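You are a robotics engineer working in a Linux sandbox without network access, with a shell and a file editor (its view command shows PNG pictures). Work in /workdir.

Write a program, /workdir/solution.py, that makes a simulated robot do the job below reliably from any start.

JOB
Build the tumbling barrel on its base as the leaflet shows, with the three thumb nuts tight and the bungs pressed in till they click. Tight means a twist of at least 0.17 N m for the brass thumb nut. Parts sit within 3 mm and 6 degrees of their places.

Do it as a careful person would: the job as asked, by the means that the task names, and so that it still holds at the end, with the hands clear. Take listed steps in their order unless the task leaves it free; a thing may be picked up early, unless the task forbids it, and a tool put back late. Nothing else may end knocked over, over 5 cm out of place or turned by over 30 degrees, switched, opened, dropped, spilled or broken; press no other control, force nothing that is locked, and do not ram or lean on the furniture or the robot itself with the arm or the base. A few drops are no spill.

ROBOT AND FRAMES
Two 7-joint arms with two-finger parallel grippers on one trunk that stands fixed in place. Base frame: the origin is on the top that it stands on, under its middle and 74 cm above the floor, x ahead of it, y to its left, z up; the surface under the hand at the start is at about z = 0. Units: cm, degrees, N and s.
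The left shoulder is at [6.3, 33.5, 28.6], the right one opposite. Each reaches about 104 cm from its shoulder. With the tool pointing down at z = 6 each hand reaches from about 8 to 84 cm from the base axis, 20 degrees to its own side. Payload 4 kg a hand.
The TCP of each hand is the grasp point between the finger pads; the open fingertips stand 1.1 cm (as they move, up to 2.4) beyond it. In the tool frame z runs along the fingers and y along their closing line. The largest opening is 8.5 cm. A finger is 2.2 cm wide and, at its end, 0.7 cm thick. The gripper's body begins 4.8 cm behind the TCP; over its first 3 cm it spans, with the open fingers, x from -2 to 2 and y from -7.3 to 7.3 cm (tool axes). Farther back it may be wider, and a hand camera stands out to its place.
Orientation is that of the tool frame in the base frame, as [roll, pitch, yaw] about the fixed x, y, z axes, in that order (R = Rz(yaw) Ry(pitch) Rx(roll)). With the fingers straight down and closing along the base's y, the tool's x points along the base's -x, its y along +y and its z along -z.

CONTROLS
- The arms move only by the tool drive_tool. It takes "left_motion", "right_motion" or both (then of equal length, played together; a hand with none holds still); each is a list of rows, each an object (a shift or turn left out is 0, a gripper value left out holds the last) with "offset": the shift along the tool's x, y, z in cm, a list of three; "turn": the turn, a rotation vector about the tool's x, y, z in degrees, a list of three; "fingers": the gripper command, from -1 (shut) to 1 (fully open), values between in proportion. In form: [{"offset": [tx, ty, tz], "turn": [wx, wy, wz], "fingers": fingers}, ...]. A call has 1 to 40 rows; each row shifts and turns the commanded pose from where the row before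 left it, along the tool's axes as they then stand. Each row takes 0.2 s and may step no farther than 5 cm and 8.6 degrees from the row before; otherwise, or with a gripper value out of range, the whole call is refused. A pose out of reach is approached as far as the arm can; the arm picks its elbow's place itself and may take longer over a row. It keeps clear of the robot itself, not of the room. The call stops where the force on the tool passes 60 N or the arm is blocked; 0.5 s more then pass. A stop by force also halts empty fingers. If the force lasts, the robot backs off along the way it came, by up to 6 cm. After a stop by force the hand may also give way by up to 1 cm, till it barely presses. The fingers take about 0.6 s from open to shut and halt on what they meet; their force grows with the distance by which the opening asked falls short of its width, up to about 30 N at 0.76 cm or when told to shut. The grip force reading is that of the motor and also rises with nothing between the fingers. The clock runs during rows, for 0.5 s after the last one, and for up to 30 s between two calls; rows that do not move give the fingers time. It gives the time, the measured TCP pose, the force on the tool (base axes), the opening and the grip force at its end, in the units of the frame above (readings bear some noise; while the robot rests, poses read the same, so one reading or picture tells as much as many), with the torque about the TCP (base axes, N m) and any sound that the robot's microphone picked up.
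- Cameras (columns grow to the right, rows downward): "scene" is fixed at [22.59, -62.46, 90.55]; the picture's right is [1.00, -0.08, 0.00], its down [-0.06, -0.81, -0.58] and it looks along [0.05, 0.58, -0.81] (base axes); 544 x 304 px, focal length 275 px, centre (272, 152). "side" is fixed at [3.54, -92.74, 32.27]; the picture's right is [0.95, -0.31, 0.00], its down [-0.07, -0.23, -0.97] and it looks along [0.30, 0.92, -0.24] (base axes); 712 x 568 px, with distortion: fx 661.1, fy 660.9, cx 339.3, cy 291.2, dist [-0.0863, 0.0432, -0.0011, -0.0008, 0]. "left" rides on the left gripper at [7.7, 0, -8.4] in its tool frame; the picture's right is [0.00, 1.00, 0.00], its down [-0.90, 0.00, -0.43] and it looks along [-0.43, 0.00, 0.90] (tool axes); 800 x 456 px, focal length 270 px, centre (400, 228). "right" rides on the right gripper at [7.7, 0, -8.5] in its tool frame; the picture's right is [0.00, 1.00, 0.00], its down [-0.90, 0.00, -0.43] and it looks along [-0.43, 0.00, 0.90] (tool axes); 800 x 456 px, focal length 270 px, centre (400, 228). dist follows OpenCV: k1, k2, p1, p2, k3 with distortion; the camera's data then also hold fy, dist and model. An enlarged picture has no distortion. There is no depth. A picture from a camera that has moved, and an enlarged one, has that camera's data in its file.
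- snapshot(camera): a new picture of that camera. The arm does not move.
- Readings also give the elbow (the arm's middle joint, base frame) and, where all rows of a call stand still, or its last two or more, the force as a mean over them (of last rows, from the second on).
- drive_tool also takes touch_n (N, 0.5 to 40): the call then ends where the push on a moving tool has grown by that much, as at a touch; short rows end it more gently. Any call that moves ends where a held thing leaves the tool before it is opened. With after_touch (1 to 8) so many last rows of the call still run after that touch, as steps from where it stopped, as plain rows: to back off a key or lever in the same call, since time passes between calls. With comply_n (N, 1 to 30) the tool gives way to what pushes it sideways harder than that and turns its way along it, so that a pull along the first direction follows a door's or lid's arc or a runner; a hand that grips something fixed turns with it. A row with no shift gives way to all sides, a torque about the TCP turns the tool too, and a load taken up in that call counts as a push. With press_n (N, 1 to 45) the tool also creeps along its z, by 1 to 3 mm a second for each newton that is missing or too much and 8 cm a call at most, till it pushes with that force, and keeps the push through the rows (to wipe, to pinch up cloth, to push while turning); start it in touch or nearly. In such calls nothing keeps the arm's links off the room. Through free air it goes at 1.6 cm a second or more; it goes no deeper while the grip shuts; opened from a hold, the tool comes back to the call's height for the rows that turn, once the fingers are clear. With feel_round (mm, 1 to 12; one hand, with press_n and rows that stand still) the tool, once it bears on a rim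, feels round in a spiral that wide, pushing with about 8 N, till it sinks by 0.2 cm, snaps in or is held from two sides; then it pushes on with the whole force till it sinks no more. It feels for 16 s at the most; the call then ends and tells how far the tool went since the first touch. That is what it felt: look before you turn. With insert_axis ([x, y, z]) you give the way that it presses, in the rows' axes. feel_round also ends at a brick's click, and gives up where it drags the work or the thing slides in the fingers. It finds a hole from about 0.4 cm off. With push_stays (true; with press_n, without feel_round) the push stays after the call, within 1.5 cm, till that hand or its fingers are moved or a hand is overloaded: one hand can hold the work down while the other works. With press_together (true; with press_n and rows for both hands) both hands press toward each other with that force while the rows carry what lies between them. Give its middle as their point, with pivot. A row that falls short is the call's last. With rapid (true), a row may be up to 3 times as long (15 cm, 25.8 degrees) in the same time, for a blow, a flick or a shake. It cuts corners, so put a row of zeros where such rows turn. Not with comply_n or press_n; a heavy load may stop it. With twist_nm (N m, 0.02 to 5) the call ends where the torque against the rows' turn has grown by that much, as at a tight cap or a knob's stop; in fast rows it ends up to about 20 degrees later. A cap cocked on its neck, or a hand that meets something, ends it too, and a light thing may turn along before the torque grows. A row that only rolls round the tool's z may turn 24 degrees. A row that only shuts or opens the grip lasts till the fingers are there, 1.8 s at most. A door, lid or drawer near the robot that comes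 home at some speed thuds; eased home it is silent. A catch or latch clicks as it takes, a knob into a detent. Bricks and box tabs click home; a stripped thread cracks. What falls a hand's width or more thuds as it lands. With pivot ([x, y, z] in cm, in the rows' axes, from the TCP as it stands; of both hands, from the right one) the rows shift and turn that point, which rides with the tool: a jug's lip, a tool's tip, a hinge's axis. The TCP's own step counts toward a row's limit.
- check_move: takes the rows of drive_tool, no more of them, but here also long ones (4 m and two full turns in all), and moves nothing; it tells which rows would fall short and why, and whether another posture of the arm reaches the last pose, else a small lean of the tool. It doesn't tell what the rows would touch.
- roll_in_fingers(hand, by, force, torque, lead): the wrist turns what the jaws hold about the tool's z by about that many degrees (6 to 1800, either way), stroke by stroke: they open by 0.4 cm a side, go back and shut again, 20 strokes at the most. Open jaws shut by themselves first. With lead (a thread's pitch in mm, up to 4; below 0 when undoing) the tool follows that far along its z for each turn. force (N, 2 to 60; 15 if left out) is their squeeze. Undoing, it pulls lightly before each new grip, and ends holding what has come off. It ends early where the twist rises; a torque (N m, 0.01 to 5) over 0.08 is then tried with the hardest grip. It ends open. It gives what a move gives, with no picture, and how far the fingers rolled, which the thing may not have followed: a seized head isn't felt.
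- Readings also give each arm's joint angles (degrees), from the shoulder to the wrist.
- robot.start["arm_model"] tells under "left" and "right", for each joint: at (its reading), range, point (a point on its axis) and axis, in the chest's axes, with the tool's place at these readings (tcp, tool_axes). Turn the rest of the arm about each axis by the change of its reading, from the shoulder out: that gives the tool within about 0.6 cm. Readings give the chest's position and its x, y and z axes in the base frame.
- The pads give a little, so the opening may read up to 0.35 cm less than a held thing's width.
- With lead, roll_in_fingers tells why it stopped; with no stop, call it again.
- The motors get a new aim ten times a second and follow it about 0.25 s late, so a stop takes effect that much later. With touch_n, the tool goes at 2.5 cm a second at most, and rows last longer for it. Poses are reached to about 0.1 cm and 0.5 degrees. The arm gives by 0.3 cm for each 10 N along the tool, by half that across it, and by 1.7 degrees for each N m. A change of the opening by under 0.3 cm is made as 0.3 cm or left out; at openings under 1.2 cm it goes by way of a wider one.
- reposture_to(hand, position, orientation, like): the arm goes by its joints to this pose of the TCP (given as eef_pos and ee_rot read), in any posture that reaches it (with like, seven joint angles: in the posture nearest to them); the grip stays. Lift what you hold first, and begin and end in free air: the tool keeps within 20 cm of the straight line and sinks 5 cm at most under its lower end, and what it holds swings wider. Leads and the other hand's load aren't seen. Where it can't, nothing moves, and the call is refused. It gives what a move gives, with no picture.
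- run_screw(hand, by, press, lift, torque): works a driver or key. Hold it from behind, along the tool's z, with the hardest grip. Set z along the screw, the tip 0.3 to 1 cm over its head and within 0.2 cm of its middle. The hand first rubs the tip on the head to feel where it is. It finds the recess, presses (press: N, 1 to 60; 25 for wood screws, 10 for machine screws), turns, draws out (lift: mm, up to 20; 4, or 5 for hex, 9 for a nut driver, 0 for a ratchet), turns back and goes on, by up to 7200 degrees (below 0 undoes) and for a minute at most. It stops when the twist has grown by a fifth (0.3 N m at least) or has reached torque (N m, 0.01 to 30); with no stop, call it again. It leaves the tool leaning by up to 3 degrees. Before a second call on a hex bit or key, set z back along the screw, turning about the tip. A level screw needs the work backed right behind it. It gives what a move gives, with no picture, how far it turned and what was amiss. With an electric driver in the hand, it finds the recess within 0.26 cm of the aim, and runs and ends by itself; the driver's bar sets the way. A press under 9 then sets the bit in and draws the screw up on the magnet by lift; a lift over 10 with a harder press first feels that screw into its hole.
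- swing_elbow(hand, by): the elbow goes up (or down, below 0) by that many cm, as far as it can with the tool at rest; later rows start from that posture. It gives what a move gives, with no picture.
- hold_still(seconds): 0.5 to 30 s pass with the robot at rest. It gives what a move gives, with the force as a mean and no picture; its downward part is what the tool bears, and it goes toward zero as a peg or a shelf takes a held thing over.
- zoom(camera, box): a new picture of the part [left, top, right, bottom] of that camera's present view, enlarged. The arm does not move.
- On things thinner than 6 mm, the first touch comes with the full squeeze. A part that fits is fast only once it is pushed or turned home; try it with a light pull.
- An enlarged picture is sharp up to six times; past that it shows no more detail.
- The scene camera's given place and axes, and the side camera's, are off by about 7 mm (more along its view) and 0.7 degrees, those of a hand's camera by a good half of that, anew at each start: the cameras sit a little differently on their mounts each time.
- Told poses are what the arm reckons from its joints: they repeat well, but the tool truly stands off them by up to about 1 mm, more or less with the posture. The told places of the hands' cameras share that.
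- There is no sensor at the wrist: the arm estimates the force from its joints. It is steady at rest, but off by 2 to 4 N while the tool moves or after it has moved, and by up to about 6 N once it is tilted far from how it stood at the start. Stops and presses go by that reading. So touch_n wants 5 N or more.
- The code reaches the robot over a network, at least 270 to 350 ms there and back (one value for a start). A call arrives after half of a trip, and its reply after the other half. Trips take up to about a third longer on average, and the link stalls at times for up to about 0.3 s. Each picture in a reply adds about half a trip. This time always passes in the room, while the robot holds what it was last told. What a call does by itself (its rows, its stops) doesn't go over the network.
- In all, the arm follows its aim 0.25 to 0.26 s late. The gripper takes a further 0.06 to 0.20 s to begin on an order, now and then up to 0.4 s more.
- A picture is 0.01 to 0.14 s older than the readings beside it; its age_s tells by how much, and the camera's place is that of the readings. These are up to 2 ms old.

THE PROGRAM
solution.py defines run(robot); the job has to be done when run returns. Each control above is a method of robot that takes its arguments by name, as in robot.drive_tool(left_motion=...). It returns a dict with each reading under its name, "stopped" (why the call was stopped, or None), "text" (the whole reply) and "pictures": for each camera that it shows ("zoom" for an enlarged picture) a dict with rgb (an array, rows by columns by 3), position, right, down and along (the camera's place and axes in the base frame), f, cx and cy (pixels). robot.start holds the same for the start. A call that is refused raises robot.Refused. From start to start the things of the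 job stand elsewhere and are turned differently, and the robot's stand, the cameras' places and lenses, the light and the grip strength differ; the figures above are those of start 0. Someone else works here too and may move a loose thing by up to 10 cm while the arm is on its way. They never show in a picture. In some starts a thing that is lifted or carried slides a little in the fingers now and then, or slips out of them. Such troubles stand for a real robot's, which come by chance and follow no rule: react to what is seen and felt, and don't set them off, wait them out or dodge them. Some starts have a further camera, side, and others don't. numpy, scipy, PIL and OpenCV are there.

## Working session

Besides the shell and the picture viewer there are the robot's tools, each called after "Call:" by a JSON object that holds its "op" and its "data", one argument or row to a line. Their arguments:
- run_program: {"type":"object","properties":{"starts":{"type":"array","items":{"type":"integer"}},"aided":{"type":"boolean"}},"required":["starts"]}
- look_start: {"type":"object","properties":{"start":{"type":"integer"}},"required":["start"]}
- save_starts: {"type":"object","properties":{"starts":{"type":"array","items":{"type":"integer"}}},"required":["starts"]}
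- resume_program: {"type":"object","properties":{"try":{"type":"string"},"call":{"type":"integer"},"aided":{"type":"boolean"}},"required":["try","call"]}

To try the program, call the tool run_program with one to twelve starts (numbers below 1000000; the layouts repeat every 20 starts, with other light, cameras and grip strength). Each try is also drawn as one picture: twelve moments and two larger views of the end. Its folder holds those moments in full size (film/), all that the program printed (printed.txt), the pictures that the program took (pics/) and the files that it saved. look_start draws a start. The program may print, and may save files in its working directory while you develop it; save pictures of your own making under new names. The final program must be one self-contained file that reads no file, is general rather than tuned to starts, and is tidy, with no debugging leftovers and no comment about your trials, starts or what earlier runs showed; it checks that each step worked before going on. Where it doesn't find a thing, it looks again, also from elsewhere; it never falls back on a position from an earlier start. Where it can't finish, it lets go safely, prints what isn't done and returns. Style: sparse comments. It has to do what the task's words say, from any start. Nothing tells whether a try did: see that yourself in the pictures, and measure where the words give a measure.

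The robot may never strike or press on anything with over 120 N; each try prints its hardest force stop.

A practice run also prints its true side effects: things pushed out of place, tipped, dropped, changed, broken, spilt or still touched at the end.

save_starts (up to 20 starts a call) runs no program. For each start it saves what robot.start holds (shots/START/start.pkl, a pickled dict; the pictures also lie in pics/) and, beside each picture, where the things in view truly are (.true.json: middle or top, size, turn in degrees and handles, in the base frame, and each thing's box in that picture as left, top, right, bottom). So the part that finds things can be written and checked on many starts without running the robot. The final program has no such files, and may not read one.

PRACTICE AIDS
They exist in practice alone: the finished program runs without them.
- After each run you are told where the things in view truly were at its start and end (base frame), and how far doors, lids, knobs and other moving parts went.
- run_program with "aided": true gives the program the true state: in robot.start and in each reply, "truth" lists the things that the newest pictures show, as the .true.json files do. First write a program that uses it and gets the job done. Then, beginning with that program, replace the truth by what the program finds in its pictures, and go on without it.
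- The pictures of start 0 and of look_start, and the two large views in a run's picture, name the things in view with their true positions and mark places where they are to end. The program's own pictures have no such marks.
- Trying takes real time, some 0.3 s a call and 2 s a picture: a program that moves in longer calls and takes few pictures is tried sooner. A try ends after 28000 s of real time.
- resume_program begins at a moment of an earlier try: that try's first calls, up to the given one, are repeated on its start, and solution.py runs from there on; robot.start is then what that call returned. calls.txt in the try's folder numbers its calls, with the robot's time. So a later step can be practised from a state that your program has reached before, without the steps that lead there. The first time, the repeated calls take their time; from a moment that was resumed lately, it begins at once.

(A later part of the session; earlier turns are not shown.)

```bash
cd /workdir; cat dev/src/c_view.py dev/src/d_shapes.py dev/dbg.py dev/x2.py dev/data.py
```

```text
# ---------------------------------------------------------------- pictures

class View:
    def __init__(self, arm, picture):
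        self.arm, self.opening = arm, arm.opening
        self.rgb = np.asarray(picture['rgb'], np.float32)
        self.f, self.centre = picture['f'], np.array([picture['cx'], picture['cy']]) - 0.5
        self.told = shift(*picture['position'])
        self.told[:3, :3] = Rotation.from_matrix(np.array([picture['right'], picture['down'], picture['along']]).T).as_matrix()
        self.tool = self.told @ inverse(MOUNT)

    @property
    def camera(self):
        return self.told @ self.arm.error

    def project(self, points, camera=None):
        seen = apply(inverse(self.camera if camera is None else camera), points)
        return self.centre + self.f * seen[..., :2] / np.maximum(seen[..., 2:], 1e-3)


# ---------------------------------------------------------------- shapes

def polygon(apothem, sides, first=0.0):
    return [apothem / np.cos(np.pi / sides) * unit(first + 360 * (i + 0.5) / sides)[:2] for i in range(sides)]


def oblong(x0, x1, y0, y1):
    return [(x0, y0), (x1, y0), (x1, y1), (x0, y1)]


class Solid:
    """An upright convex prism; many sides make a cylinder."""

    def __init__(self, outline, low, high):
        self.outline, self.low, self.high = np.array(outline, float), low, high
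        self.sides = np.roll(self.outline, -1, 0) - self.outline
        normals = self.sides[:, ::-1] * [1, -1] / norm(self.sides)[:, None]
        self.normals = np.r_[np.c_[normals, np.zeros(len(normals))], [UP, -UP]]
        self.depths = np.r_[np.sum(normals * self.outline, 1), high, -low]

    def beyond(self, points):
        return points @ self.normals.T - self.depths


def cylinder(radius, low, high, at=(0, 0, 0)):
    return Solid([at[:2] + radius * unit(angle)[:2] for angle in np.arange(0, 360, 10)], low, high)


class Kind:
    """A sort of part, standing on its origin. tip is how high on it the fingertips take it."""

    def __init__(self, name, solids, width=0.0, tip=0.0, symmetry=360, yaws=(0,), holes=()):
        self.name, self.solids, self.width, self.tip, self.holes = name, solids, width, tip, holes
        self.turns, self.yaws = range(0, 360, symmetry), yaws
        self.height = max(solid.high for solid in solids)
        self.radius = max(norm(solid.outline).max() for solid in solids)

    def grasp(self, yaw, pitch):
        cos, sin, _ = unit(pitch)
        return shift(z=self.tip + cos + 0.8 * abs(sin)) @ down(yaw, pitch) @ shift(z=1 - TIP)


class Thing:
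    def __init__(self, kind, T):
        self.kind, self.T = kind, T

    def distance(self, points):
        """From the points to the thing, counting all that lies under it as solid."""
        local = apply(inverse(self.T), points)
        if norm(local[:, :2]).min() > self.kind.radius + 3 and self.T[2, 2] > 0.9:
            return 3.0
        return min(solid.beyond(local)[:, solid.normals @ self.T[2, :3] > -0.5].max(1).min() for solid in self.kind.solids)


THIRDS = (90, 210, 330)
AXLE = Kind('axle', [Solid(polygon(0.8, 6, 30), 0, 14)], 1.6, 11.0, 60)
VANE = Kind('vane', [Solid(oblong(-2, 2, -0.25, 0.25), 0, 9.8)], 0.5, 7.6, 180)
STAVE = Kind('stave', [Solid([(-2.94, -0.4), (2.94, -0.4), (3.4, 0.4), (-3.4, 0.4)], 0, 10)], 0.8, 8.5, 360, (0, 180))
TUBE = Kind('tube', [cylinder(0.7, 0, 10)], 1.4, 7.5, 15)
PLATE = Kind('plate', [Solid(polygon(6.45, 6), 0, 0.8), cylinder(9.7, 0.8, 1.6), cylinder(1.7, 1.6, 3.8)],
             3.4, 1.75, 120, range(90, 210, 15))
NUT = Kind('nut', [cylinder(0.7, 0, 0.45), cylinder(1.25, 0.45, 1.5)], 2.5, 0.25, 15)
BUNG = Kind('bung', [cylinder(1.05, 0, 0.7), cylinder(1.35, 0.7, 1.0), cylinder(0.8, 1.0, 2.4)], 1.6, 1.18, 15)
BASE = Kind('base', [cylinder(9.7, 0, 0.8), Solid(polygon(6.5, 6), 0.8, 2.2)]
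            + [cylinder(0.3, 0.8, 12.4, 8.5 * unit(angle)) for angle in THIRDS])
RACK = Kind('rack', [Solid(oblong(-12.7, 12.7, -4.8, 18.8), 0, 0.6)])
LEAFLET = Kind('leaflet', [Solid([(0, 0), (22, 0), (20.2, 26.6)], -21.2, 21.2), Solid(oblong(21.5, 40, 0, 90), -90, 90)])
COLUMN = Kind('column', [cylinder(5.5, 0, 20), cylinder(8, 20, 36)])

# Where the parts stand in the rack, and where they go on the base.
STOCK = ([(AXLE, shift(7.5, 9.5, 0.6) @ rz(90))] + [(VANE, shift(x, 9.5, 0.6) @ rz(90)) for x in (-1, -5.5, -10)]
         + [(STAVE, shift(x, 0, 0.6) @ rz(-90)) for x in (10, 6, 2, -2, -6, -10)]
         + [(TUBE, shift(x, 16.4, 0.6)) for x in (7, 0, -7)])
STEPS = [(AXLE, [shift(z=0.8)]),
         (VANE, [rz(angle) @ shift(3.16, 0, 0.8) for angle in (30, 150, 270)]),
         (STAVE, [rz(angle - 90) @ shift(0, 5.6, 0.8) for angle in (0, 60, 120)]),
         (STAVE, [rz(angle - 90) @ shift(0, 5.6, 0.8) for angle in (180, 240, 300)]),
         (TUBE, [rz(angle) @ shift(8.5, 0, 0.8) for angle in THIRDS]),
         (PLATE, [shift(z=10.0)]),
         (NUT, [rz(angle) @ shift(8.5, 0, 11.6) for angle in THIRDS]),
         (BUNG, [rz(angle) @ shift(3.6, 0, 10.9) for angle in THIRDS])]


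def hand_points(opening):
    """Points on the skin of the gripper, its camera and the wrist, in the tool frame."""
    h, points = opening / 2, []
    outline = [(1.1, h, TIP), (1.1, h + 0.7, TIP), (1.1, h + 0.7, 1.8), (0.8, h + 1.35, 1.7), (0.8, h + 1.35, -0.3),
               (1.35, h + 3.2, -2.1), (1.35, 6.4 + h / 4, -6.4), (1.95, 6.4 + h / 4, -8.3), (1.95, 3.75, -10)]
    for a, b in zip(np.array(outline), np.array(outline[1:])):
        for point in np.linspace(a, b, int(norm(b - a) / 0.7) + 2):
            points += [point * [x, y, 1] for x in (-1, 0, 1) for y in (-1, 1)]
    points += [(x, y * h, z) for x in (-1.1, 1.1) for y in (-1, 1) for z in (-1.3, -0.4, 0.5, 1.4)]
    points += [(x, y, -4.8) for x in (-1.95, 0, 1.95) for y in np.linspace(-5, 5, 11)]
    for x0, x1, y, z in ((-3.75, 3.75, 3.75, -7.5), (-5.5, -3.2, 2.5, -8.3), (3.7, 9.9, 1.4, -8.0), (3.7, 9.9, 1.4, -11.9),
                         (0, 7.9, 4.7, -14)):
        points += [(u, v, z) for u in np.linspace(x0, x1, 8) for v in np.linspace(-y, y, 7)]
    points += [4.6 * unit(angle) - z * UP for angle in range(0, 360, 30) for z in range(13, 35, 3)]
    return np.array(points, float)


import pickle as _pk, time as _time
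np.set_printoptions(suppress=True, precision=2, linewidth=200)
_REC = []
_TRUTH = [None]
def _wrap(robot):
    for name in ('drive_tool', 'reposture_to', 'roll_in_fingers', 'snapshot', 'zoom', 'hold_still'):
        def make(f, name):
            def g(**kw):
                r = f(**kw)
                _CALLS[0] += 1
                if 'truth' in r: _TRUTH[0] = r['truth']
                if 'clock' in r and name not in ('snapshot', 'zoom'):
                    h = kw.get('hand') or ('left' if 'left_motion' in kw else 'right')
                    extra = [l[:150] for l in r['text'].split('\n') if not l.startswith(('left_', 'right_', 'chest', 'clock', 'left joints', 'right joints', 'truth', 'head pan'))]
                    opts = {k: v for k, v in kw.items() if k not in ('left_motion', 'right_motion', 'hand', 'position', 'orientation', 'like')}
                    _log('  #%d %.0f %s %s' % (_CALLS[0], r['clock'], h[0], name[:5]), len(kw.get(h + '_motion', [])), opts or '', np.array(r[h + '_eef_pos']), np.array(r[h + '_ee_rot']), 'F', np.array(r[h + '_ft_force']), 'op', r[h + '_opening'], 'q', np.round(r[h + '_joint angles']).astype(int), extra or '')
                return r
            return g
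        setattr(robot, name, make(getattr(robot, name), name))
_CALLS = [0]
def _log(*a):
    with open('log.txt', 'a') as f: print(*a, file=f)
_TAG = ['']
_vi = View.__init__
def _vinit(self, arm, picture):
    _vi(self, arm, picture)
    d = {k: v for k, v in picture.items() if k != 'rgb'}
    d.update(png=cv2.imencode('.png', np.asarray(picture['rgb'])[:, :, ::-1])[1], hand=arm.name, opening=arm.opening, tag=_TAG[0], truth=_TRUTH[0], call=_CALLS[0], error=arm.error, T=arm.T)
    self.call = _CALLS[0]
    with open('views.pkl', 'ab') as f: _pk.dump(d, f)
View.__init__ = _vinit

def things_of(t):
    return t
class Job:
    def __init__(self, robot):
        self.robot = robot
        self.arms = [Arm(robot, 'right'), Arm(robot, 'left')]
        self.active = None

    def cost(self, arm, T, opening, lift, skip):
        strain = max(arm.strain(T), arm.strain(raised(T, lift)))
        if strain == np.inf:
            return strain
        points = apply(T, hand_points(opening))
        clear = min(thing.distance(points) for thing in self.things if thing is not skip)
        return strain + 2 * max(0, 1.2 - clear) if clear > 0.05 else np.inf

    def plan(self, part, goals):
        kind, best = part.kind, (np.inf,)
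        for pitch in (0, 10, -10, 20, -20, 30, -30):
            for arm in self.arms:
                start = abs(pitch) / 5 + (arm is not self.active) * 1.5
                for yaw in kind.yaws if start < best[0] else ():
                    G = kind.grasp(yaw, pitch)
                    lift = G[2, 3] + 15.8
                    pick = min(((self.cost(arm, part.T @ rz(a) @ G, kind.width + 1.5, lift, part), a) for a in kind.turns))
                    if start + pick[0] < best[0]:
                        place = min((self.cost(arm, goal @ rz(a) @ G, kind.width + 0.5, lift, part), i, a) for a in kind.turns for i, goal in enumerate(goals))
                        best = min(best, (start + pick[0] + place[0], arm, G, pick[1], place[1], place[2], pitch), key=lambda b: b[0])
        return best

    def use(self, arm):
        for other in self.arms:
            if other is not arm and not other.arrived(other.home, 3):
                other.travel(other.home, 26)
                if other.twisted(): other.reposture(other.home)
        self.active = arm

def truth_log(tag, arm, part, H):
    exp = apply(arm.T @ H, [0, 0, part.kind.height / 2])
    c = min((t for t in _TRUTH[0] if part.kind.name in t['name']), key=lambda t: norm(np.array(t['centre']) - exp))
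    d = arm.T[:3, :3].T @ (np.array(c['centre']) - exp)
    _log('TRUTH', tag, part.kind.name, 'off', d, 'tilt', c['tilt'], 'yaw', c['yaw'], c['centre'], 'BAD' if norm(d) > .3 or c['tilt'] > 1 else '')
    return norm(d) > .3 or c['tilt'] > 1

def setup(job, B, things):
    job.base = Thing(BASE, shift(*B)); job.rack = Thing(RACK, shift(*B) @ shift(0, 18))
    job.parts = [Thing(k, job.rack.T @ T) for k, T in STOCK]
    job.things = [job.base, job.rack, Thing(LEAFLET, job.base.T @ shift(16.3) @ rx(90))] + [Thing(COLUMN, raised(shift(*a.shoulder), 0)) for a in job.arms] + job.parts

def run(robot):
    _wrap(robot)
    job = Job(robot)
    things = robot.start['truth']
    B = np.array(min(t['centre'] for t in things if t['name'] == 'wooden stave')) * [1, 1, 0] + [10, -18, 0]
    setup(job, B, things)
    for kind, goals in STEPS[:5]:
        goals = [job.base.T @ g for g in goals]
        while goals:
            part = next(p for p in job.parts if p.kind is kind); job.parts.remove(part)
            cost, arm, G, a0, i, a1, pitch = job.plan(part, goals[:1])
            goal = goals.pop(i) @ rz(a1); H = inverse(G)
            _log('---', kind.name, arm.name, 'cost %.1f' % cost, a0, a1, pitch)
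            job.use(arm)
            P = part.T @ rz(a0) @ G; lift = G[2, 3] + 15.8
            arm.travel(raised(P, 20), opening=kind.width + 1.5)
            if arm.twisted(): arm.reposture(raised(P, 20))
            _TAG[0] = 'before ' + kind.name; arm.picture(apply(part.T, [0, 0, kind.height]), 5)
            arm.go(shift(z=3) @ P); arm.drive([P], step=1.5)
            arm.grip(0)
            mid = lambda: apply(arm.T @ H, [0, 0, kind.height - 1.5])
            _TAG[0] = 'gripped ' + kind.name; arm.picture(mid(), 5); truth_log('gripped', arm, part, H)
            ok = arm.drive([shift(z=3) @ P], step=1) and arm.go(raised(P, lift))
            _TAG[0] = 'lifted ' + kind.name; arm.picture(mid(), 5); bad = truth_log('lifted', arm, part, H)
            Q = goal @ G; out = shift(*(0.3 * goal[:3, 1])) if kind is STAVE else np.eye(4)
            if ok:
                ok = arm.travel(raised(out @ Q, lift), lift)
                _TAG[0] = 'carried ' + kind.name; arm.picture(mid(), 5); bad = truth_log('carried', arm, part, H)
            if not ok or bad:
                robot.hold_still(seconds=2); arm.picture(); truth_log('after', arm, part, H)
                _log('ALL', [(t['name'][-5:], t['centre'], t['tilt']) for t in _TRUTH[0]])
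                print('trouble', kind.name, ok, bad, arm.opening)
                if arm.opening < 0.2:
                    goals.append(goal @ rz(-a1)); goals.pop(); job.things.remove(part); continue
                _TAG[0] = 'slid ' + kind.name; arm.picture(mid(), 8)
                exp = apply(arm.T @ H, [0, 0, part.kind.height / 2])
                c = min((t for t in _TRUTH[0] if part.kind.name in t['name']), key=lambda t: norm(np.array(t['centre']) - exp))
                Q = shift(*(exp - c['centre'])) @ Q
            if kind is not TUBE:
                arm.drive([out @ shift(z=1.8) @ Q], step=2); arm.go(shift(z=1.8) @ Q)
                _TAG[0] = 'mouth ' + kind.name; arm.picture(mid(), 5); truth_log('mouth', arm, part, H)
            else:
                arm.go(shift(z=12) @ Q)
            arm.drive([shift(z=-0.15) @ Q], step=.2 if kind is not TUBE else .4, touch_n=10)
            short = arm.T[2, 3] - Q[2, 3]
            _log('SHORT %.2f' % short, kind.name)
            if short > .3: print('short', kind.name, round(short, 2))
            arm.grip(kind.width + 0.6)
            arm.go(raised(arm.aim, 20), step=3)
            part.T = goal
            _TAG[0] = 'placed ' + kind.name; arm.picture(apply(goal, [0, 0, kind.height]), 7)
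    _log('ALL', [(t['name'][-5:], t['centre'], t['tilt']) for t in _TRUTH[0]])
    _log('START', [(t['name'][-5:], t['centre'], t['tilt']) for t in things])
import pickle,glob,sys,numpy as np,cv2
sys.path.insert(0,'/workdir')
np.set_printoptions(suppress=True,precision=2,linewidth=200)
def recs(run):
    out=[]
    with open(glob.glob('/workdir/runs/'+run)[0]+'/views.pkl','rb') as f:
        while True:
            try: d=pickle.load(f)
            except EOFError: break
            d['rgb']=cv2.imdecode(d['png'],1)[:,:,::-1].copy(); out.append(d)
    return out
def module(*names):
    import types
    src=''.join(open(f).read() for f in sorted(glob.glob('/workdir/dev/src/*.py')))
    open('/workdir/tmp/_mod.py','w').write(src)
    m=types.ModuleType('m'); exec(compile(src,'/workdir/tmp/_mod.py','exec'),m.__dict__); return m
class Rb: pass
def arms(S,n=0):
    r=Rb(); r.start=pickle.load(open(f'/workdir/shots/{n%20}/start.pkl','rb'))
    return {h:S.Arm(r,h) for h in ('left','right')}
def view(S,A,d):
    a=A[d['hand']]; a.opening=d['opening']; v=S.View(a,d); v.rec=d; return v
def grid(ims,cols,out,scale=1):
    ims=[cv2.resize(np.clip(i,0,255).astype(np.uint8),None,fx=scale,fy=scale,interpolation=cv2.INTER_AREA if scale<1 else cv2.INTER_CUBIC) for i in ims]
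    h=max(i.shape[0] for i in ims); w=max(i.shape[1] for i in ims)
    M=np.zeros(((len(ims)+cols-1)//cols*h,cols*w,3),np.uint8)
    for k,i in enumerate(ims): M[k//cols*h:k//cols*h+i.shape[0],k%cols*w:k%cols*w+i.shape[1]]=i if i.ndim==3 else i[...,None]
    cv2.imwrite('/workdir/tmp/'+out,M[:,:,::-1])
LAY={0:(0,0),1:(5,-30),2:(0,-65),3:(0,-10),4:(0,-25),5:(5,0),6:(5,-10),7:(5,-20),8:(0,-10),9:(0,-25),10:(5,-5),11:(5,0),12:(5,-10),13:(5,10),14:(5,-20),15:(5,-10),16:(-5,-10),17:(5,-10),18:(0,-25),19:(5,-10)}
def trueB(n): return np.array([31.5+LAY[n%20][0],LAY[n%20][1],0.])
```

Call:
{"op": "run_program", "data": {
  "starts": [40,41,42,43,44,45,46,47,48,49,50,51],
  "aided": true
}}

```text
start 40: the program ran to its end; ended at 415 s after 242 calls; force stops 0; side effects: none; picture: runs/016_start40/film.png
truly, at the start (base frame, cm): wooden stave middle [21.5, 18.0, 5.6], turned -90.0 degrees; wooden stave middle [25.5, 18.0, 5.6], turned -90.0 degrees; wooden stave middle [29.5, 18.0, 5.6], turned -90.0 degrees; wooden stave middle [33.5, 18.0, 5.6], turned -90.0 degrees; wooden stave middle [37.5, 18.0, 5.6], turned -90.0 degrees; wooden stave middle [41.5, 18.0, 5.6], turned -90.0 degrees; blue vane middle [21.5, 27.5, 5.5], turned -90.0 degrees; blue vane middle [26.0, 27.5, 5.5], turned -90.0 degrees; blue vane middle [30.5, 27.5, 5.5], turned -90.0 degrees; six-sided axle middle [39.0, 27.5, 7.6], turned -90.0 degrees; spacer tube middle [24.5, 34.4, 5.6], turned -90.0 degrees; spacer tube middle [31.5, 34.4, 5.6], turned -90.0 degrees; spacer tube middle [38.5, 34.4, 5.6], turned -90.0 degrees; green end plate middle [23.4, -25.3, 1.9], turned -86.0 degrees; brass thumb nut middle [54.3, -25.1, 0.8], turned 86.0 degrees; orange bung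 middle [43.5, -43.7, 1.2], turned 137.0 degrees
truly, at the end (base frame, cm): wooden stave middle [34.3, -4.8, 5.8], turned -150.0 degrees; wooden stave middle [28.7, -4.9, 5.8], turned 150.0 degrees; wooden stave middle [25.9, 0.0, 5.8], turned 90.0 degrees; wooden stave middle [28.8, 4.9, 5.8], turned 30.0 degrees; wooden stave middle [34.4, 4.8, 5.8], turned -30.0 degrees; wooden stave middle [37.1, 0.0, 5.8], turned -90.0 degrees; blue vane middle [31.5, -3.2, 5.7], turned -90.0 degrees; blue vane middle [28.7, 1.6, 5.7], turned 150.0 degrees; blue vane middle [34.3, 1.6, 5.7], turned 30.0 degrees; six-sided axle middle [31.5, 0.0, 7.8], turned 120.0 degrees; spacer tube middle [38.9, -4.3, 5.8], turned -120.0 degrees; spacer tube middle [24.2, -4.3, 5.8], turned 120.0 degrees; spacer tube middle [31.5, 8.5, 5.8], turned -105.0 degrees; green end plate middle [23.4, -25.3, 1.9], turned -86.0 degrees; brass thumb nut middle [54.3, -25.1, 0.8], turned 86.0 degrees; orange bung middle [43.5, -43.7, 1.2], turned 137.0 degrees
short stave 0.98

start 41: the program ran to its end; ended at 350 s after 231 calls; force stops 0; side effects: none; picture: runs/016_start41/film.png
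truly, at the start (base frame, cm): wooden stave middle [26.5, -12.0, 5.6], turned -90.0 degrees; wooden stave middle [30.5, -12.0, 5.6], turned -90.0 degrees; wooden stave middle [34.5, -12.0, 5.6], turned -90.0 degrees; wooden stave middle [38.5, -12.0, 5.6], turned -90.0 degrees; wooden stave middle [42.5, -12.0, 5.6], turned -90.0 degrees; wooden stave middle [46.5, -12.0, 5.6], turned -90.0 degrees; blue vane middle [26.5, -2.5, 5.5], turned -90.0 degrees; blue vane middle [31.0, -2.5, 5.5], turned -90.0 degrees; blue vane middle [35.5, -2.5, 5.5], turned -90.0 degrees; six-sided axle middle [44.0, -2.5, 7.6], turned -90.0 degrees; spacer tube middle [29.5, 4.4, 5.6], turned -90.0 degrees; spacer tube middle [36.5, 4.4, 5.6], turned -90.0 degrees; spacer tube middle [43.5, 4.4, 5.6], turned -90.0 degrees; green end plate middle [22.4, -56.4, 1.9], turned -65.0 degrees; brass thumb nut middle [39.7, -68.5, 0.8], turned 93.0 degrees; orange bung middle [61.4, -57.0, 1.2], turned 146.0 degrees
truly, at the end (base frame, cm): wooden stave middle [36.1, -37.5, 3.1], turned -132.0 degrees; wooden stave middle [30.1, -43.2, 1.3], turned 138.0 degrees; wooden stave middle [30.6, -29.9, 5.8], turned 90.0 degrees; wooden stave middle [33.8, -25.1, 5.8], turned 30.0 degrees; wooden stave middle [39.4, -25.2, 5.8], turned -30.0 degrees; wooden stave middle [42.4, -30.0, 5.8], turned -90.0 degrees; blue vane middle [35.5, -40.1, 1.7], turned -176.0 degrees; blue vane middle [33.7, -28.4, 5.7], turned 150.0 degrees; blue vane middle [39.2, -28.4, 5.7], turned -150.0 degrees; six-sided axle middle [36.5, -30.0, 7.8], turned -120.0 degrees; spacer tube middle [43.9, -34.3, 5.8], turned 105.0 degrees; spacer tube middle [29.1, -34.3, 5.8], turned 180.0 degrees; spacer tube middle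 [36.5, -21.5, 5.8], turned -120.0 degrees; green end plate middle [22.4, -56.4, 1.9], turned -65.0 degrees; brass thumb nut middle [39.7, -68.5, 0.8], turned 93.0 degrees; orange bung middle [61.4, -57.0, 1.2], turned 146.0 degrees
short vane 1.36
short stave 1.05
short stave 1.82
short stave 1.75

start 42: the program ran to its end; ended at 379 s after 236 calls; force stops 0; side effects: none; picture: runs/016_start42/film.png
truly, at the start (base frame, cm): wooden stave middle [21.5, -47.0, 5.6], turned -90.0 degrees; wooden stave middle [25.5, -47.0, 5.6], turned -90.0 degrees; wooden stave middle [29.5, -47.0, 5.6], turned -90.0 degrees; wooden stave middle [33.5, -47.0, 5.6], turned -90.0 degrees; wooden stave middle [37.5, -47.0, 5.6], turned -90.0 degrees; wooden stave middle [41.5, -47.0, 5.6], turned -90.0 degrees; blue vane middle [21.5, -37.5, 5.5], turned -90.0 degrees; blue vane middle [26.0, -37.5, 5.5], turned -90.0 degrees; blue vane middle [30.5, -37.5, 5.5], turned -90.0 degrees; six-sided axle middle [39.0, -37.5, 7.6], turned -90.0 degrees; spacer tube middle [24.5, -30.6, 5.6], turned -90.0 degrees; spacer tube middle [31.5, -30.6, 5.6], turned -90.0 degrees; spacer tube middle [38.5, -30.6, 5.6], turned -90.0 degrees; green end plate middle [10.8, -92.5, 1.9], turned -129.0 degrees; brass thumb nut middle [29.5, -89.3, 0.8], turned -61.0 degrees; orange bung middle [45.8, -92.9, 1.2], turned -83.0 degrees
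truly, at the end (base frame, cm): wooden stave middle [34.3, -69.9, 5.8], turned -150.0 degrees; wooden stave middle [28.7, -69.8, 5.8], turned 150.0 degrees; wooden stave middle [25.9, -64.9, 5.8], turned 90.0 degrees; wooden stave middle [28.7, -60.1, 5.8], turned 30.0 degrees; wooden stave middle [34.3, -60.2, 5.8], turned -30.0 degrees; wooden stave middle [42.3, -64.9, 1.7], turned -89.0 degrees; blue vane middle [31.5, -68.2, 5.7], turned -90.0 degrees; blue vane middle [28.7, -63.4, 5.7], turned -30.0 degrees; blue vane middle [42.7, -62.1, 0.9], turned 156.0 degrees; six-sided axle middle [31.5, -65.0, 7.8], turned 120.0 degrees; spacer tube middle [38.9, -69.2, 5.8], turned -120.0 degrees; spacer tube middle [24.2, -69.3, 5.8], turned 120.0 degrees; spacer tube middle [31.5, -56.5, 5.8], turned -105.0 degrees; green end plate middle [10.8, -92.5, 1.9], turned -129.0 degrees; brass thumb nut middle [29.5, -89.3, 0.8], turned -61.0 degrees; orange bung middle [45.8, -92.9, 1.2], turned -83.0 degrees
short vane 1.25
short stave 1.41
trouble stave True True 0.8

start 43: the program ran to its end; ended at 373 s after 239 calls; force stops 0; side effects: none; picture: runs/016_start43/film.png
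truly, at the start (base frame, cm): wooden stave middle [21.5, 8.0, 5.6], turned -90.0 degrees; wooden stave middle [25.5, 8.0, 5.6], turned -90.0 degrees; wooden stave middle [29.5, 8.0, 5.6], turned -90.0 degrees; wooden stave middle [33.5, 8.0, 5.6], turned -90.0 degrees; wooden stave middle [37.5, 8.0, 5.6], turned -90.0 degrees; wooden stave middle [41.5, 8.0, 5.6], turned -90.0 degrees; blue vane middle [21.5, 17.5, 5.5], turned -90.0 degrees; blue vane middle [26.0, 17.5, 5.5], turned -90.0 degrees; blue vane middle [30.5, 17.5, 5.5], turned -90.0 degrees; six-sided axle middle [39.0, 17.5, 7.6], turned -90.0 degrees; spacer tube middle [24.5, 24.4, 5.6], turned -90.0 degrees; spacer tube middle [31.5, 24.4, 5.6], turned -90.0 degrees; spacer tube middle [38.5, 24.4, 5.6], turned -90.0 degrees; green end plate middle [22.9, -33.0, 1.9], turned -98.0 degrees; brass thumb nut middle [39.6, -32.8, 0.9], turned -135.0 degrees; orange bung middle [44.7, -13.0, 1.2], turned -123.0 degrees
truly, at the end (base frame, cm): wooden stave middle [34.3, -14.9, 5.8], turned -150.0 degrees; wooden stave middle [28.7, -14.8, 5.8], turned 150.0 degrees; wooden stave middle [25.9, -10.1, 5.8], turned 90.0 degrees; wooden stave middle [28.8, -5.1, 5.8], turned 30.0 degrees; wooden stave middle [34.4, -5.2, 5.8], turned -30.0 degrees; wooden stave middle [38.3, -1.7, 1.1], turned -127.0 degrees; blue vane middle [31.5, -13.2, 5.7], turned -90.0 degrees; blue vane middle [19.9, -6.9, 0.8], turned 47.0 degrees; blue vane middle [34.4, -8.6, 5.7], turned -150.0 degrees; six-sided axle middle [31.5, -10.0, 7.8], turned -60.0 degrees; spacer tube middle [38.9, -14.2, 5.8], turned 105.0 degrees; spacer tube middle [31.6, 7.8, 2.9], turned -92.0 degrees; spacer tube middle [31.5, -1.5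, 5.8], turned 12.0 degrees; green end plate middle [22.9, -33.0, 1.9], turned -98.0 degrees; brass thumb nut middle [39.6, -32.8, 0.9], turned -135.0 degrees; orange bung middle [44.7, -13.0, 1.2], turned -123.0 degrees
trouble vane True True 0.49
short vane 1.42
trouble vane True True 0.49
trouble stave False True 0.0
short stave 0.94
trouble stave True True 0.8
short stave 0.39
trouble tube False True 0.0

start 44: the program ran to its end; ended at 400 s after 248 calls; force stops 1, the hardest at 88 N; side effects: none; picture: runs/016_start44/film.png
truly, at the start (base frame, cm): wooden stave middle [21.5, -7.0, 5.6], turned -90.0 degrees; wooden stave middle [25.5, -7.0, 5.6], turned -90.0 degrees; wooden stave middle [29.5, -7.0, 5.6], turned -90.0 degrees; wooden stave middle [33.5, -7.0, 5.6], turned -90.0 degrees; wooden stave middle [37.5, -7.0, 5.6], turned -90.0 degrees; wooden stave middle [41.5, -7.0, 5.6], turned -90.0 degrees; blue vane middle [21.5, 2.5, 5.5], turned -90.0 degrees; blue vane middle [26.0, 2.5, 5.5], turned -90.0 degrees; blue vane middle [30.5, 2.5, 5.5], turned -90.0 degrees; six-sided axle middle [39.0, 2.5, 7.6], turned -90.0 degrees; spacer tube middle [24.5, 9.4, 5.6], turned -90.0 degrees; spacer tube middle [31.5, 9.4, 5.6], turned -90.0 degrees; spacer tube middle [38.5, 9.4, 5.6], turned -90.0 degrees; green end plate middle [16.9, -52.2, 1.9], turned 20.0 degrees; brass thumb nut middle [33.0, -58.7, 0.8], turned 126.0 degrees; orange bung middle [60.2, -65.8, 1.2], turned 62.0 degrees
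truly, at the end (base frame, cm): wooden stave middle [40.3, -24.5, 1.1], turned 174.0 degrees; wooden stave middle [28.2, -31.0, 5.5], turned 57.0 degrees; wooden stave middle [24.5, -25.3, 6.3], turned 79.0 degrees; wooden stave middle [21.5, -16.6, 1.3], turned 21.0 degrees; wooden stave middle [33.4, -21.6, 5.8], turned -41.0 degrees; wooden stave middle [35.3, -26.9, 5.8], turned -100.0 degrees; blue vane middle [29.5, -28.9, 5.8], turned -101.0 degrees; blue vane middle [23.7, -16.4, 1.0], turned -106.0 degrees; blue vane middle [32.8, -24.8, 5.7], turned -161.0 degrees; six-sided axle middle [29.8, -25.9, 7.8], turned -131.0 degrees; spacer tube middle [34.7, -43.1, 0.7], turned -129.0 degrees; spacer tube middle [19.2, -35.8, 1.1], turned 130.0 degrees; spacer tube middle [31.8, -10.8, 1.3], turned 8.0 degrees; green end plate middle [16.9, -52.2, 1.9], turned 20.0 degrees; brass thumb nut middle [33.0, -58.7, 0.8], turned 126.0 degrees; orange bung middle [60.2, -65.8, 1.2], turned 62.0 degrees
short vane 1.21
short stave 1.88
short stave 1.88
short stave 1.67
short stave 4.19
short tube 9.89
short tube 0.72

start 45: the program ran to its end; ended at 385 s after 236 calls; force stops 0; side effects: none; picture: runs/016_start45/film.png
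truly, at the start (base frame, cm): wooden stave middle [26.5, 18.0, 5.6], turned -90.0 degrees; wooden stave middle [30.5, 18.0, 5.6], turned -90.0 degrees; wooden stave middle [34.5, 18.0, 5.6], turned -90.0 degrees; wooden stave middle [38.5, 18.0, 5.6], turned -90.0 degrees; wooden stave middle [42.5, 18.0, 5.6], turned -90.0 degrees; wooden stave middle [46.5, 18.0, 5.6], turned -90.0 degrees; blue vane middle [26.5, 27.5, 5.5], turned -90.0 degrees; blue vane middle [31.0, 27.5, 5.5], turned -90.0 degrees; blue vane middle [35.5, 27.5, 5.5], turned -90.0 degrees; six-sided axle middle [44.0, 27.5, 7.6], turned -90.0 degrees; spacer tube middle [29.5, 34.4, 5.6], turned -90.0 degrees; spacer tube middle [36.5, 34.4, 5.6], turned -90.0 degrees; spacer tube middle [43.5, 34.4, 5.6], turned -90.0 degrees; green end plate middle [27.0, -23.6, 1.9], turned 176.0 degrees; brass thumb nut middle [63.0, -27.1, 0.8], turned 7.0 degrees; orange bung middle [49.7, 1.0, 1.2], turned -91.0 degrees
truly, at the end (base frame, cm): wooden stave middle [39.4, -4.8, 5.8], turned -150.0 degrees; wooden stave middle [33.6, -4.8, 5.8], turned 150.0 degrees; wooden stave middle [30.9, 0.1, 5.8], turned 90.0 degrees; wooden stave middle [33.7, 4.9, 5.8], turned 30.0 degrees; wooden stave middle [39.3, 4.9, 5.8], turned -30.0 degrees; wooden stave middle [42.1, 0.0, 5.8], turned -90.0 degrees; blue vane middle [36.5, -3.2, 5.7], turned -90.0 degrees; blue vane middle [33.7, 1.6, 5.7], turned -30.0 degrees; blue vane middle [39.3, 1.6, 5.7], turned 30.0 degrees; six-sided axle middle [36.5, 0.0, 7.8], turned 120.0 degrees; spacer tube middle [43.9, -4.3, 5.8], turned -120.0 degrees; spacer tube middle [29.2, -4.2, 5.8], turned 15.0 degrees; spacer tube middle [36.5, 8.5, 5.8], turned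 -105.0 degrees; green end plate middle [27.0, -23.6, 1.9], turned 176.0 degrees; brass thumb nut middle [63.0, -27.1, 0.8], turned 7.0 degrees; orange bung middle [49.7, 1.0, 1.2], turned -91.0 degrees

start 46: the program ran to its end; ended at 383 s after 235 calls; force stops 0; side effects: none; picture: runs/016_start46/film.png
truly, at the start (base frame, cm): wooden stave middle [26.5, 8.0, 5.6], turned -90.0 degrees; wooden stave middle [30.5, 8.0, 5.6], turned -90.0 degrees; wooden stave middle [34.5, 8.0, 5.6], turned -90.0 degrees; wooden stave middle [38.5, 8.0, 5.6], turned -90.0 degrees; wooden stave middle [42.5, 8.0, 5.6], turned -90.0 degrees; wooden stave middle [46.5, 8.0, 5.6], turned -90.0 degrees; blue vane middle [26.5, 17.5, 5.5], turned -90.0 degrees; blue vane middle [31.0, 17.5, 5.5], turned -90.0 degrees; blue vane middle [35.5, 17.5, 5.5], turned -90.0 degrees; six-sided axle middle [44.0, 17.5, 7.6], turned -90.0 degrees; spacer tube middle [29.5, 24.4, 5.6], turned -90.0 degrees; spacer tube middle [36.5, 24.4, 5.6], turned -90.0 degrees; spacer tube middle [43.5, 24.4, 5.6], turned -90.0 degrees; green end plate middle [23.0, -31.4, 1.9], turned 3.0 degrees; brass thumb nut middle [60.3, -43.8, 0.8], turned 153.0 degrees; orange bung middle [56.5, -56.5, 1.2], turned 33.0 degrees
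truly, at the end (base frame, cm): wooden stave middle [39.3, -14.9, 5.8], turned -150.0 degrees; wooden stave middle [33.6, -14.9, 5.8], turned 150.0 degrees; wooden stave middle [30.9, -10.1, 5.8], turned 90.0 degrees; wooden stave middle [33.6, -5.2, 5.8], turned 30.0 degrees; wooden stave middle [39.3, -5.2, 5.8], turned -30.0 degrees; wooden stave middle [42.1, -10.0, 5.8], turned -90.0 degrees; blue vane middle [36.5, -13.2, 5.7], turned -90.0 degrees; blue vane middle [33.8, -8.4, 5.7], turned -30.0 degrees; blue vane middle [39.3, -8.4, 5.7], turned 30.0 degrees; six-sided axle middle [36.5, -10.0, 7.8], turned -120.0 degrees; spacer tube middle [43.9, -14.3, 5.8], turned -120.0 degrees; spacer tube middle [29.1, -14.3, 5.8], turned 60.0 degrees; spacer tube middle [36.5, -1.5, 5.8], turned -90.0 degrees; green end plate middle [23.0, -31.4, 1.9], turned 3.0 degrees; brass thumb nut middle [60.3, -43.8, 0.8], turned 153.0 degrees; orange bung middle [56.5, -56.5, 1.2], turned 33.0 degrees

start 47: the program ran to its end; ended at 390 s after 237 calls; force stops 0; side effects: none; picture: runs/016_start47/film.png
truly, at the start (base frame, cm): wooden stave middle [26.5, -2.0, 5.6], turned -90.0 degrees; wooden stave middle [30.5, -2.0, 5.6], turned -90.0 degrees; wooden stave middle [34.5, -2.0, 5.6], turned -90.0 degrees; wooden stave middle [38.5, -2.0, 5.6], turned -90.0 degrees; wooden stave middle [42.5, -2.0, 5.6], turned -90.0 degrees; wooden stave middle [46.5, -2.0, 5.6], turned -90.0 degrees; blue vane middle [26.5, 7.5, 5.5], turned -90.0 degrees; blue vane middle [31.0, 7.5, 5.5], turned -90.0 degrees; blue vane middle [35.5, 7.5, 5.5], turned -90.0 degrees; six-sided axle middle [44.0, 7.5, 7.6], turned -90.0 degrees; spacer tube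 middle [29.5, 14.4, 5.6], turned -90.0 degrees; spacer tube middle [36.5, 14.4, 5.6], turned -90.0 degrees; spacer tube middle [43.5, 14.4, 5.6], turned -90.0 degrees; green end plate middle [25.6, -44.6, 1.9], turned -10.0 degrees; brass thumb nut middle [53.3, -53.4, 0.8], turned -54.0 degrees; orange bung middle [49.3, -31.0, 1.4], turned 0.0 degrees
truly, at the end (base frame, cm): wooden stave middle [39.3, -24.9, 5.8], turned -150.0 degrees; wooden stave middle [33.7, -24.8, 5.8], turned 150.0 degrees; wooden stave middle [30.9, -20.1, 5.8], turned 90.0 degrees; wooden stave middle [33.8, -15.1, 5.8], turned 30.0 degrees; wooden stave middle [39.4, -15.2, 5.8], turned -30.0 degrees; wooden stave middle [42.1, -20.0, 5.8], turned -90.0 degrees; blue vane middle [36.5, -23.2, 5.7], turned -90.0 degrees; blue vane middle [33.7, -18.4, 5.7], turned 150.0 degrees; blue vane middle [39.3, -18.4, 5.7], turned -150.0 degrees; six-sided axle middle [36.5, -20.0, 7.8], turned 0.0 degrees; spacer tube middle [43.9, -24.2, 5.8], turned -105.0 degrees; spacer tube middle [29.1, -24.2, 5.8], turned 165.0 degrees; spacer tube middle [36.5, -11.5, 5.8], turned -120.0 degrees; green end plate middle [25.6, -44.6, 1.9], turned -10.0 degrees; brass thumb nut middle [53.3, -53.4, 0.8], turned -54.0 degrees; orange bung middle [49.3, -31.0, 1.4], turned 0.0 degrees
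trouble stave True True 0.81

start 48: the program ran to its end; ended at 350 s after 227 calls; force stops 0; side effects: none; picture: runs/016_start48/film.png
truly, at the start (base frame, cm): wooden stave middle [21.5, 8.0, 5.6], turned -90.0 degrees; wooden stave middle [25.5, 8.0, 5.6], turned -90.0 degrees; wooden stave middle [29.5, 8.0, 5.6], turned -90.0 degrees; wooden stave middle [33.5, 8.0, 5.6], turned -90.0 degrees; wooden stave middle [37.5, 8.0, 5.6], turned -90.0 degrees; wooden stave middle [41.5, 8.0, 5.6], turned -90.0 degrees; blue vane middle [21.5, 17.5, 5.5], turned -90.0 degrees; blue vane middle [26.0, 17.5, 5.5], turned -90.0 degrees; blue vane middle [30.5, 17.5, 5.5], turned -90.0 degrees; six-sided axle middle [39.0, 17.5, 7.6], turned -90.0 degrees; spacer tube middle [24.5, 24.4, 5.6], turned -90.0 degrees; spacer tube middle [31.5, 24.4, 5.6], turned -90.0 degrees; spacer tube middle [38.5, 24.4, 5.6], turned -90.0 degrees; green end plate middle [26.8, -33.1, 1.9], turned 97.0 degrees; brass thumb nut middle [51.1, -35.2, 0.8], turned 47.0 degrees; orange bung middle [47.6, -55.5, 1.2], turned -34.0 degrees
truly, at the end (base frame, cm): wooden stave middle [34.3, -14.8, 5.8], turned -150.0 degrees; wooden stave middle [26.8, -23.0, 1.9], turned 174.0 degrees; wooden stave middle [25.9, -9.9, 5.8], turned 90.0 degrees; wooden stave middle [27.1, -0.4, 2.9], turned 12.0 degrees; wooden stave middle [34.4, -5.2, 5.8], turned -30.0 degrees; wooden stave middle [37.1, -10.0, 5.8], turned -90.0 degrees; blue vane middle [21.6, 17.5, 5.5], turned -90.0 degrees; blue vane middle [28.6, -10.0, 2.5], turned 177.0 degrees; blue vane middle [34.3, -8.4, 5.7], turned -150.0 degrees; six-sided axle middle [31.5, -10.0, 7.8], turned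 -60.0 degrees; spacer tube middle [38.9, -14.2, 5.8], turned 81.0 degrees; spacer tube middle [24.1, -14.2, 5.8], turned 165.0 degrees; spacer tube middle [31.5, -1.5, 5.8], turned 0.0 degrees; green end plate middle [26.8, -33.1, 1.9], turned 97.0 degrees; brass thumb nut middle [51.1, -35.2, 0.8], turned 47.0 degrees; orange bung middle [47.6, -55.5, 1.2], turned -34.0 degrees
trouble vane False True 0.0
trouble vane False True 0.0
short stave 1.97
short stave 0.36
trouble stave True True 0.8
short stave 1.9

start 49: the program ran to its end; ended at 399 s after 242 calls; force stops 0; side effects: none; picture: runs/016_start49/film.png
truly, at the start (base frame, cm): wooden stave middle [21.5, -7.0, 5.6], turned -90.0 degrees; wooden stave middle [25.5, -7.0, 5.6], turned -90.0 degrees; wooden stave middle [29.5, -7.0, 5.6], turned -90.0 degrees; wooden stave middle [33.5, -7.0, 5.6], turned -90.0 degrees; wooden stave middle [37.5, -7.0, 5.6], turned -90.0 degrees; wooden stave middle [41.5, -7.0, 5.6], turned -90.0 degrees; blue vane middle [21.5, 2.5, 5.5], turned -90.0 degrees; blue vane middle [26.0, 2.5, 5.5], turned -90.0 degrees; blue vane middle [30.5, 2.5, 5.5], turned -90.0 degrees; six-sided axle middle [39.0, 2.5, 7.6], turned -90.0 degrees; spacer tube middle [24.5, 9.4, 5.6], turned -90.0 degrees; spacer tube middle [31.5, 9.4, 5.6], turned -90.0 degrees; spacer tube middle [38.5, 9.4, 5.6], turned -90.0 degrees; green end plate middle [15.6, -52.0, 1.9], turned 63.0 degrees; brass thumb nut middle [35.6, -47.7, 0.8], turned 175.0 degrees; orange bung middle [58.1, -60.5, 1.2], turned 1.0 degrees
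truly, at the end (base frame, cm): wooden stave middle [34.3, -29.8, 5.8], turned -150.0 degrees; wooden stave middle [28.7, -29.8, 5.8], turned 150.0 degrees; wooden stave middle [25.9, -24.9, 5.8], turned 90.0 degrees; wooden stave middle [28.7, -20.2, 5.8], turned 30.0 degrees; wooden stave middle [34.3, -20.1, 5.8], turned -30.0 degrees; wooden stave middle [37.1, -25.0, 5.8], turned -90.0 degrees; blue vane middle [31.5, -28.2, 5.7], turned -91.0 degrees; blue vane middle [28.7, -23.4, 5.7], turned 150.0 degrees; blue vane middle [39.1, -16.5, 0.8], turned 98.0 degrees; six-sided axle middle [31.5, -25.0, 7.8], turned -120.0 degrees; spacer tube middle [38.9, -29.2, 5.8], turned 105.0 degrees; spacer tube middle [24.2, -29.2, 5.8], turned -120.0 degrees; spacer tube middle [31.5, -16.5, 5.8], turned 15.0 degrees; green end plate middle [15.6, -52.0, 1.9], turned 63.0 degrees; brass thumb nut middle [35.6, -47.7, 0.8], turned 175.0 degrees; orange bung middle [58.1, -60.5, 1.2], turned 1.0 degrees
short vane 1.3
short stave 1.07

start 50: the program ran to its end; ended at 371 s after 240 calls; force stops 0; side effects: none; picture: runs/016_start50/film.png
truly, at the start (base frame, cm): wooden stave middle [26.5, 13.0, 5.6], turned -90.0 degrees; wooden stave middle [30.5, 13.0, 5.6], turned -90.0 degrees; wooden stave middle [34.5, 13.0, 5.6], turned -90.0 degrees; wooden stave middle [38.5, 13.0, 5.6], turned -90.0 degrees; wooden stave middle [42.5, 13.0, 5.6], turned -90.0 degrees; wooden stave middle [46.5, 13.0, 5.6], turned -90.0 degrees; blue vane middle [26.5, 22.5, 5.5], turned -90.0 degrees; blue vane middle [31.0, 22.5, 5.5], turned -90.0 degrees; blue vane middle [35.5, 22.5, 5.5], turned -90.0 degrees; six-sided axle middle [44.0, 22.5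, 7.6], turned -90.0 degrees; spacer tube middle [29.5, 29.4, 5.6], turned -90.0 degrees; spacer tube middle [36.5, 29.4, 5.6], turned -90.0 degrees; spacer tube middle [43.5, 29.4, 5.6], turned -90.0 degrees; green end plate middle [30.9, -27.3, 1.9], turned -5.0 degrees; brass thumb nut middle [56.4, -32.4, 0.8], turned -137.0 degrees; orange bung middle [32.9, -54.3, 1.2], turned -130.0 degrees
truly, at the end (base frame, cm): wooden stave middle [39.3, -9.8, 5.8], turned -150.0 degrees; wooden stave middle [33.7, -9.9, 5.8], turned 150.0 degrees; wooden stave middle [30.9, -5.0, 5.8], turned 90.0 degrees; wooden stave middle [33.7, -0.2, 5.8], turned 30.0 degrees; wooden stave middle [39.4, -0.2, 5.8], turned -30.0 degrees; wooden stave middle [42.1, -5.0, 5.8], turned -90.0 degrees; blue vane middle [36.5, -8.2, 5.7], turned -90.0 degrees; blue vane middle [33.8, -3.4, 5.7], turned -30.0 degrees; blue vane middle [39.3, -3.4, 5.7], turned 30.0 degrees; six-sided axle middle [36.5, -5.0, 7.8], turned -120.0 degrees; spacer tube middle [43.8, -9.2, 5.8], turned -45.0 degrees; spacer tube middle [29.1, -9.2, 5.8], turned -165.0 degrees; spacer tube middle [36.5, 3.5, 5.8], turned -105.0 degrees; green end plate middle [30.9, -27.3, 1.9], turned -5.0 degrees; brass thumb nut middle [56.4, -32.4, 0.8], turned -137.0 degrees; orange bung middle [32.9, -54.3, 1.2], turned -130.0 degrees
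trouble axle True True 1.6

start 51: the program ran to its end; ended at 398 s after 240 calls; force stops 0; side effects: none; picture: runs/016_start51/film.png
truly, at the start (base frame, cm): wooden stave middle [26.5, 18.0, 5.6], turned -90.0 degrees; wooden stave middle [30.5, 18.0, 5.6], turned -90.0 degrees; wooden stave middle [34.5, 18.0, 5.6], turned -90.0 degrees; wooden stave middle [38.5, 18.0, 5.6], turned -90.0 degrees; wooden stave middle [42.5, 18.0, 5.6], turned -90.0 degrees; wooden stave middle [46.5, 18.0, 5.6], turned -90.0 degrees; blue vane middle [26.5, 27.5, 5.5], turned -90.0 degrees; blue vane middle [31.0, 27.5, 5.5], turned -90.0 degrees; blue vane middle [35.5, 27.5, 5.5], turned -90.0 degrees; six-sided axle middle [44.0, 27.5, 7.6], turned -90.0 degrees; spacer tube middle [29.5, 34.4, 5.6], turned -90.0 degrees; spacer tube middle [36.5, 34.4, 5.6], turned -90.0 degrees; spacer tube middle [43.5, 34.4, 5.6], turned -90.0 degrees; green end plate middle [23.5, -25.3, 1.9], turned -1.0 degrees; brass thumb nut middle [41.3, -19.4, 0.8], turned 118.0 degrees; orange bung middle [27.2, -40.0, 1.2], turned 149.0 degrees
truly, at the end (base frame, cm): wooden stave middle [39.3, -4.9, 5.8], turned -150.0 degrees; wooden stave middle [33.6, -4.8, 5.8], turned 150.0 degrees; wooden stave middle [30.9, 0.1, 5.8], turned 89.0 degrees; wooden stave middle [33.8, 4.9, 5.8], turned 30.0 degrees; wooden stave middle [39.3, 4.9, 5.8], turned -30.0 degrees; wooden stave middle [42.1, 0.1, 5.8], turned -90.0 degrees; blue vane middle [36.5, -3.2, 5.7], turned -90.0 degrees; blue vane middle [33.8, 1.6, 5.7], turned -30.0 degrees; blue vane middle [39.3, 1.6, 5.7], turned 30.0 degrees; six-sided axle middle [36.5, 0.0, 7.8], turned 120.0 degrees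; spacer tube middle [43.9, -4.3, 5.8], turned -120.0 degrees; spacer tube middle [29.2, -4.2, 5.8], turned 15.0 degrees; spacer tube middle [36.5, 8.5, 5.8], turned -105.0 degrees; green end plate middle [23.5, -25.3, 1.9], turned -1.0 degrees; brass thumb nut middle [41.3, -19.4, 0.8], turned 118.0 degrees; orange bung middle [27.2, -40.0, 1.2], turned 149.0 degrees
short stave 1.17
```

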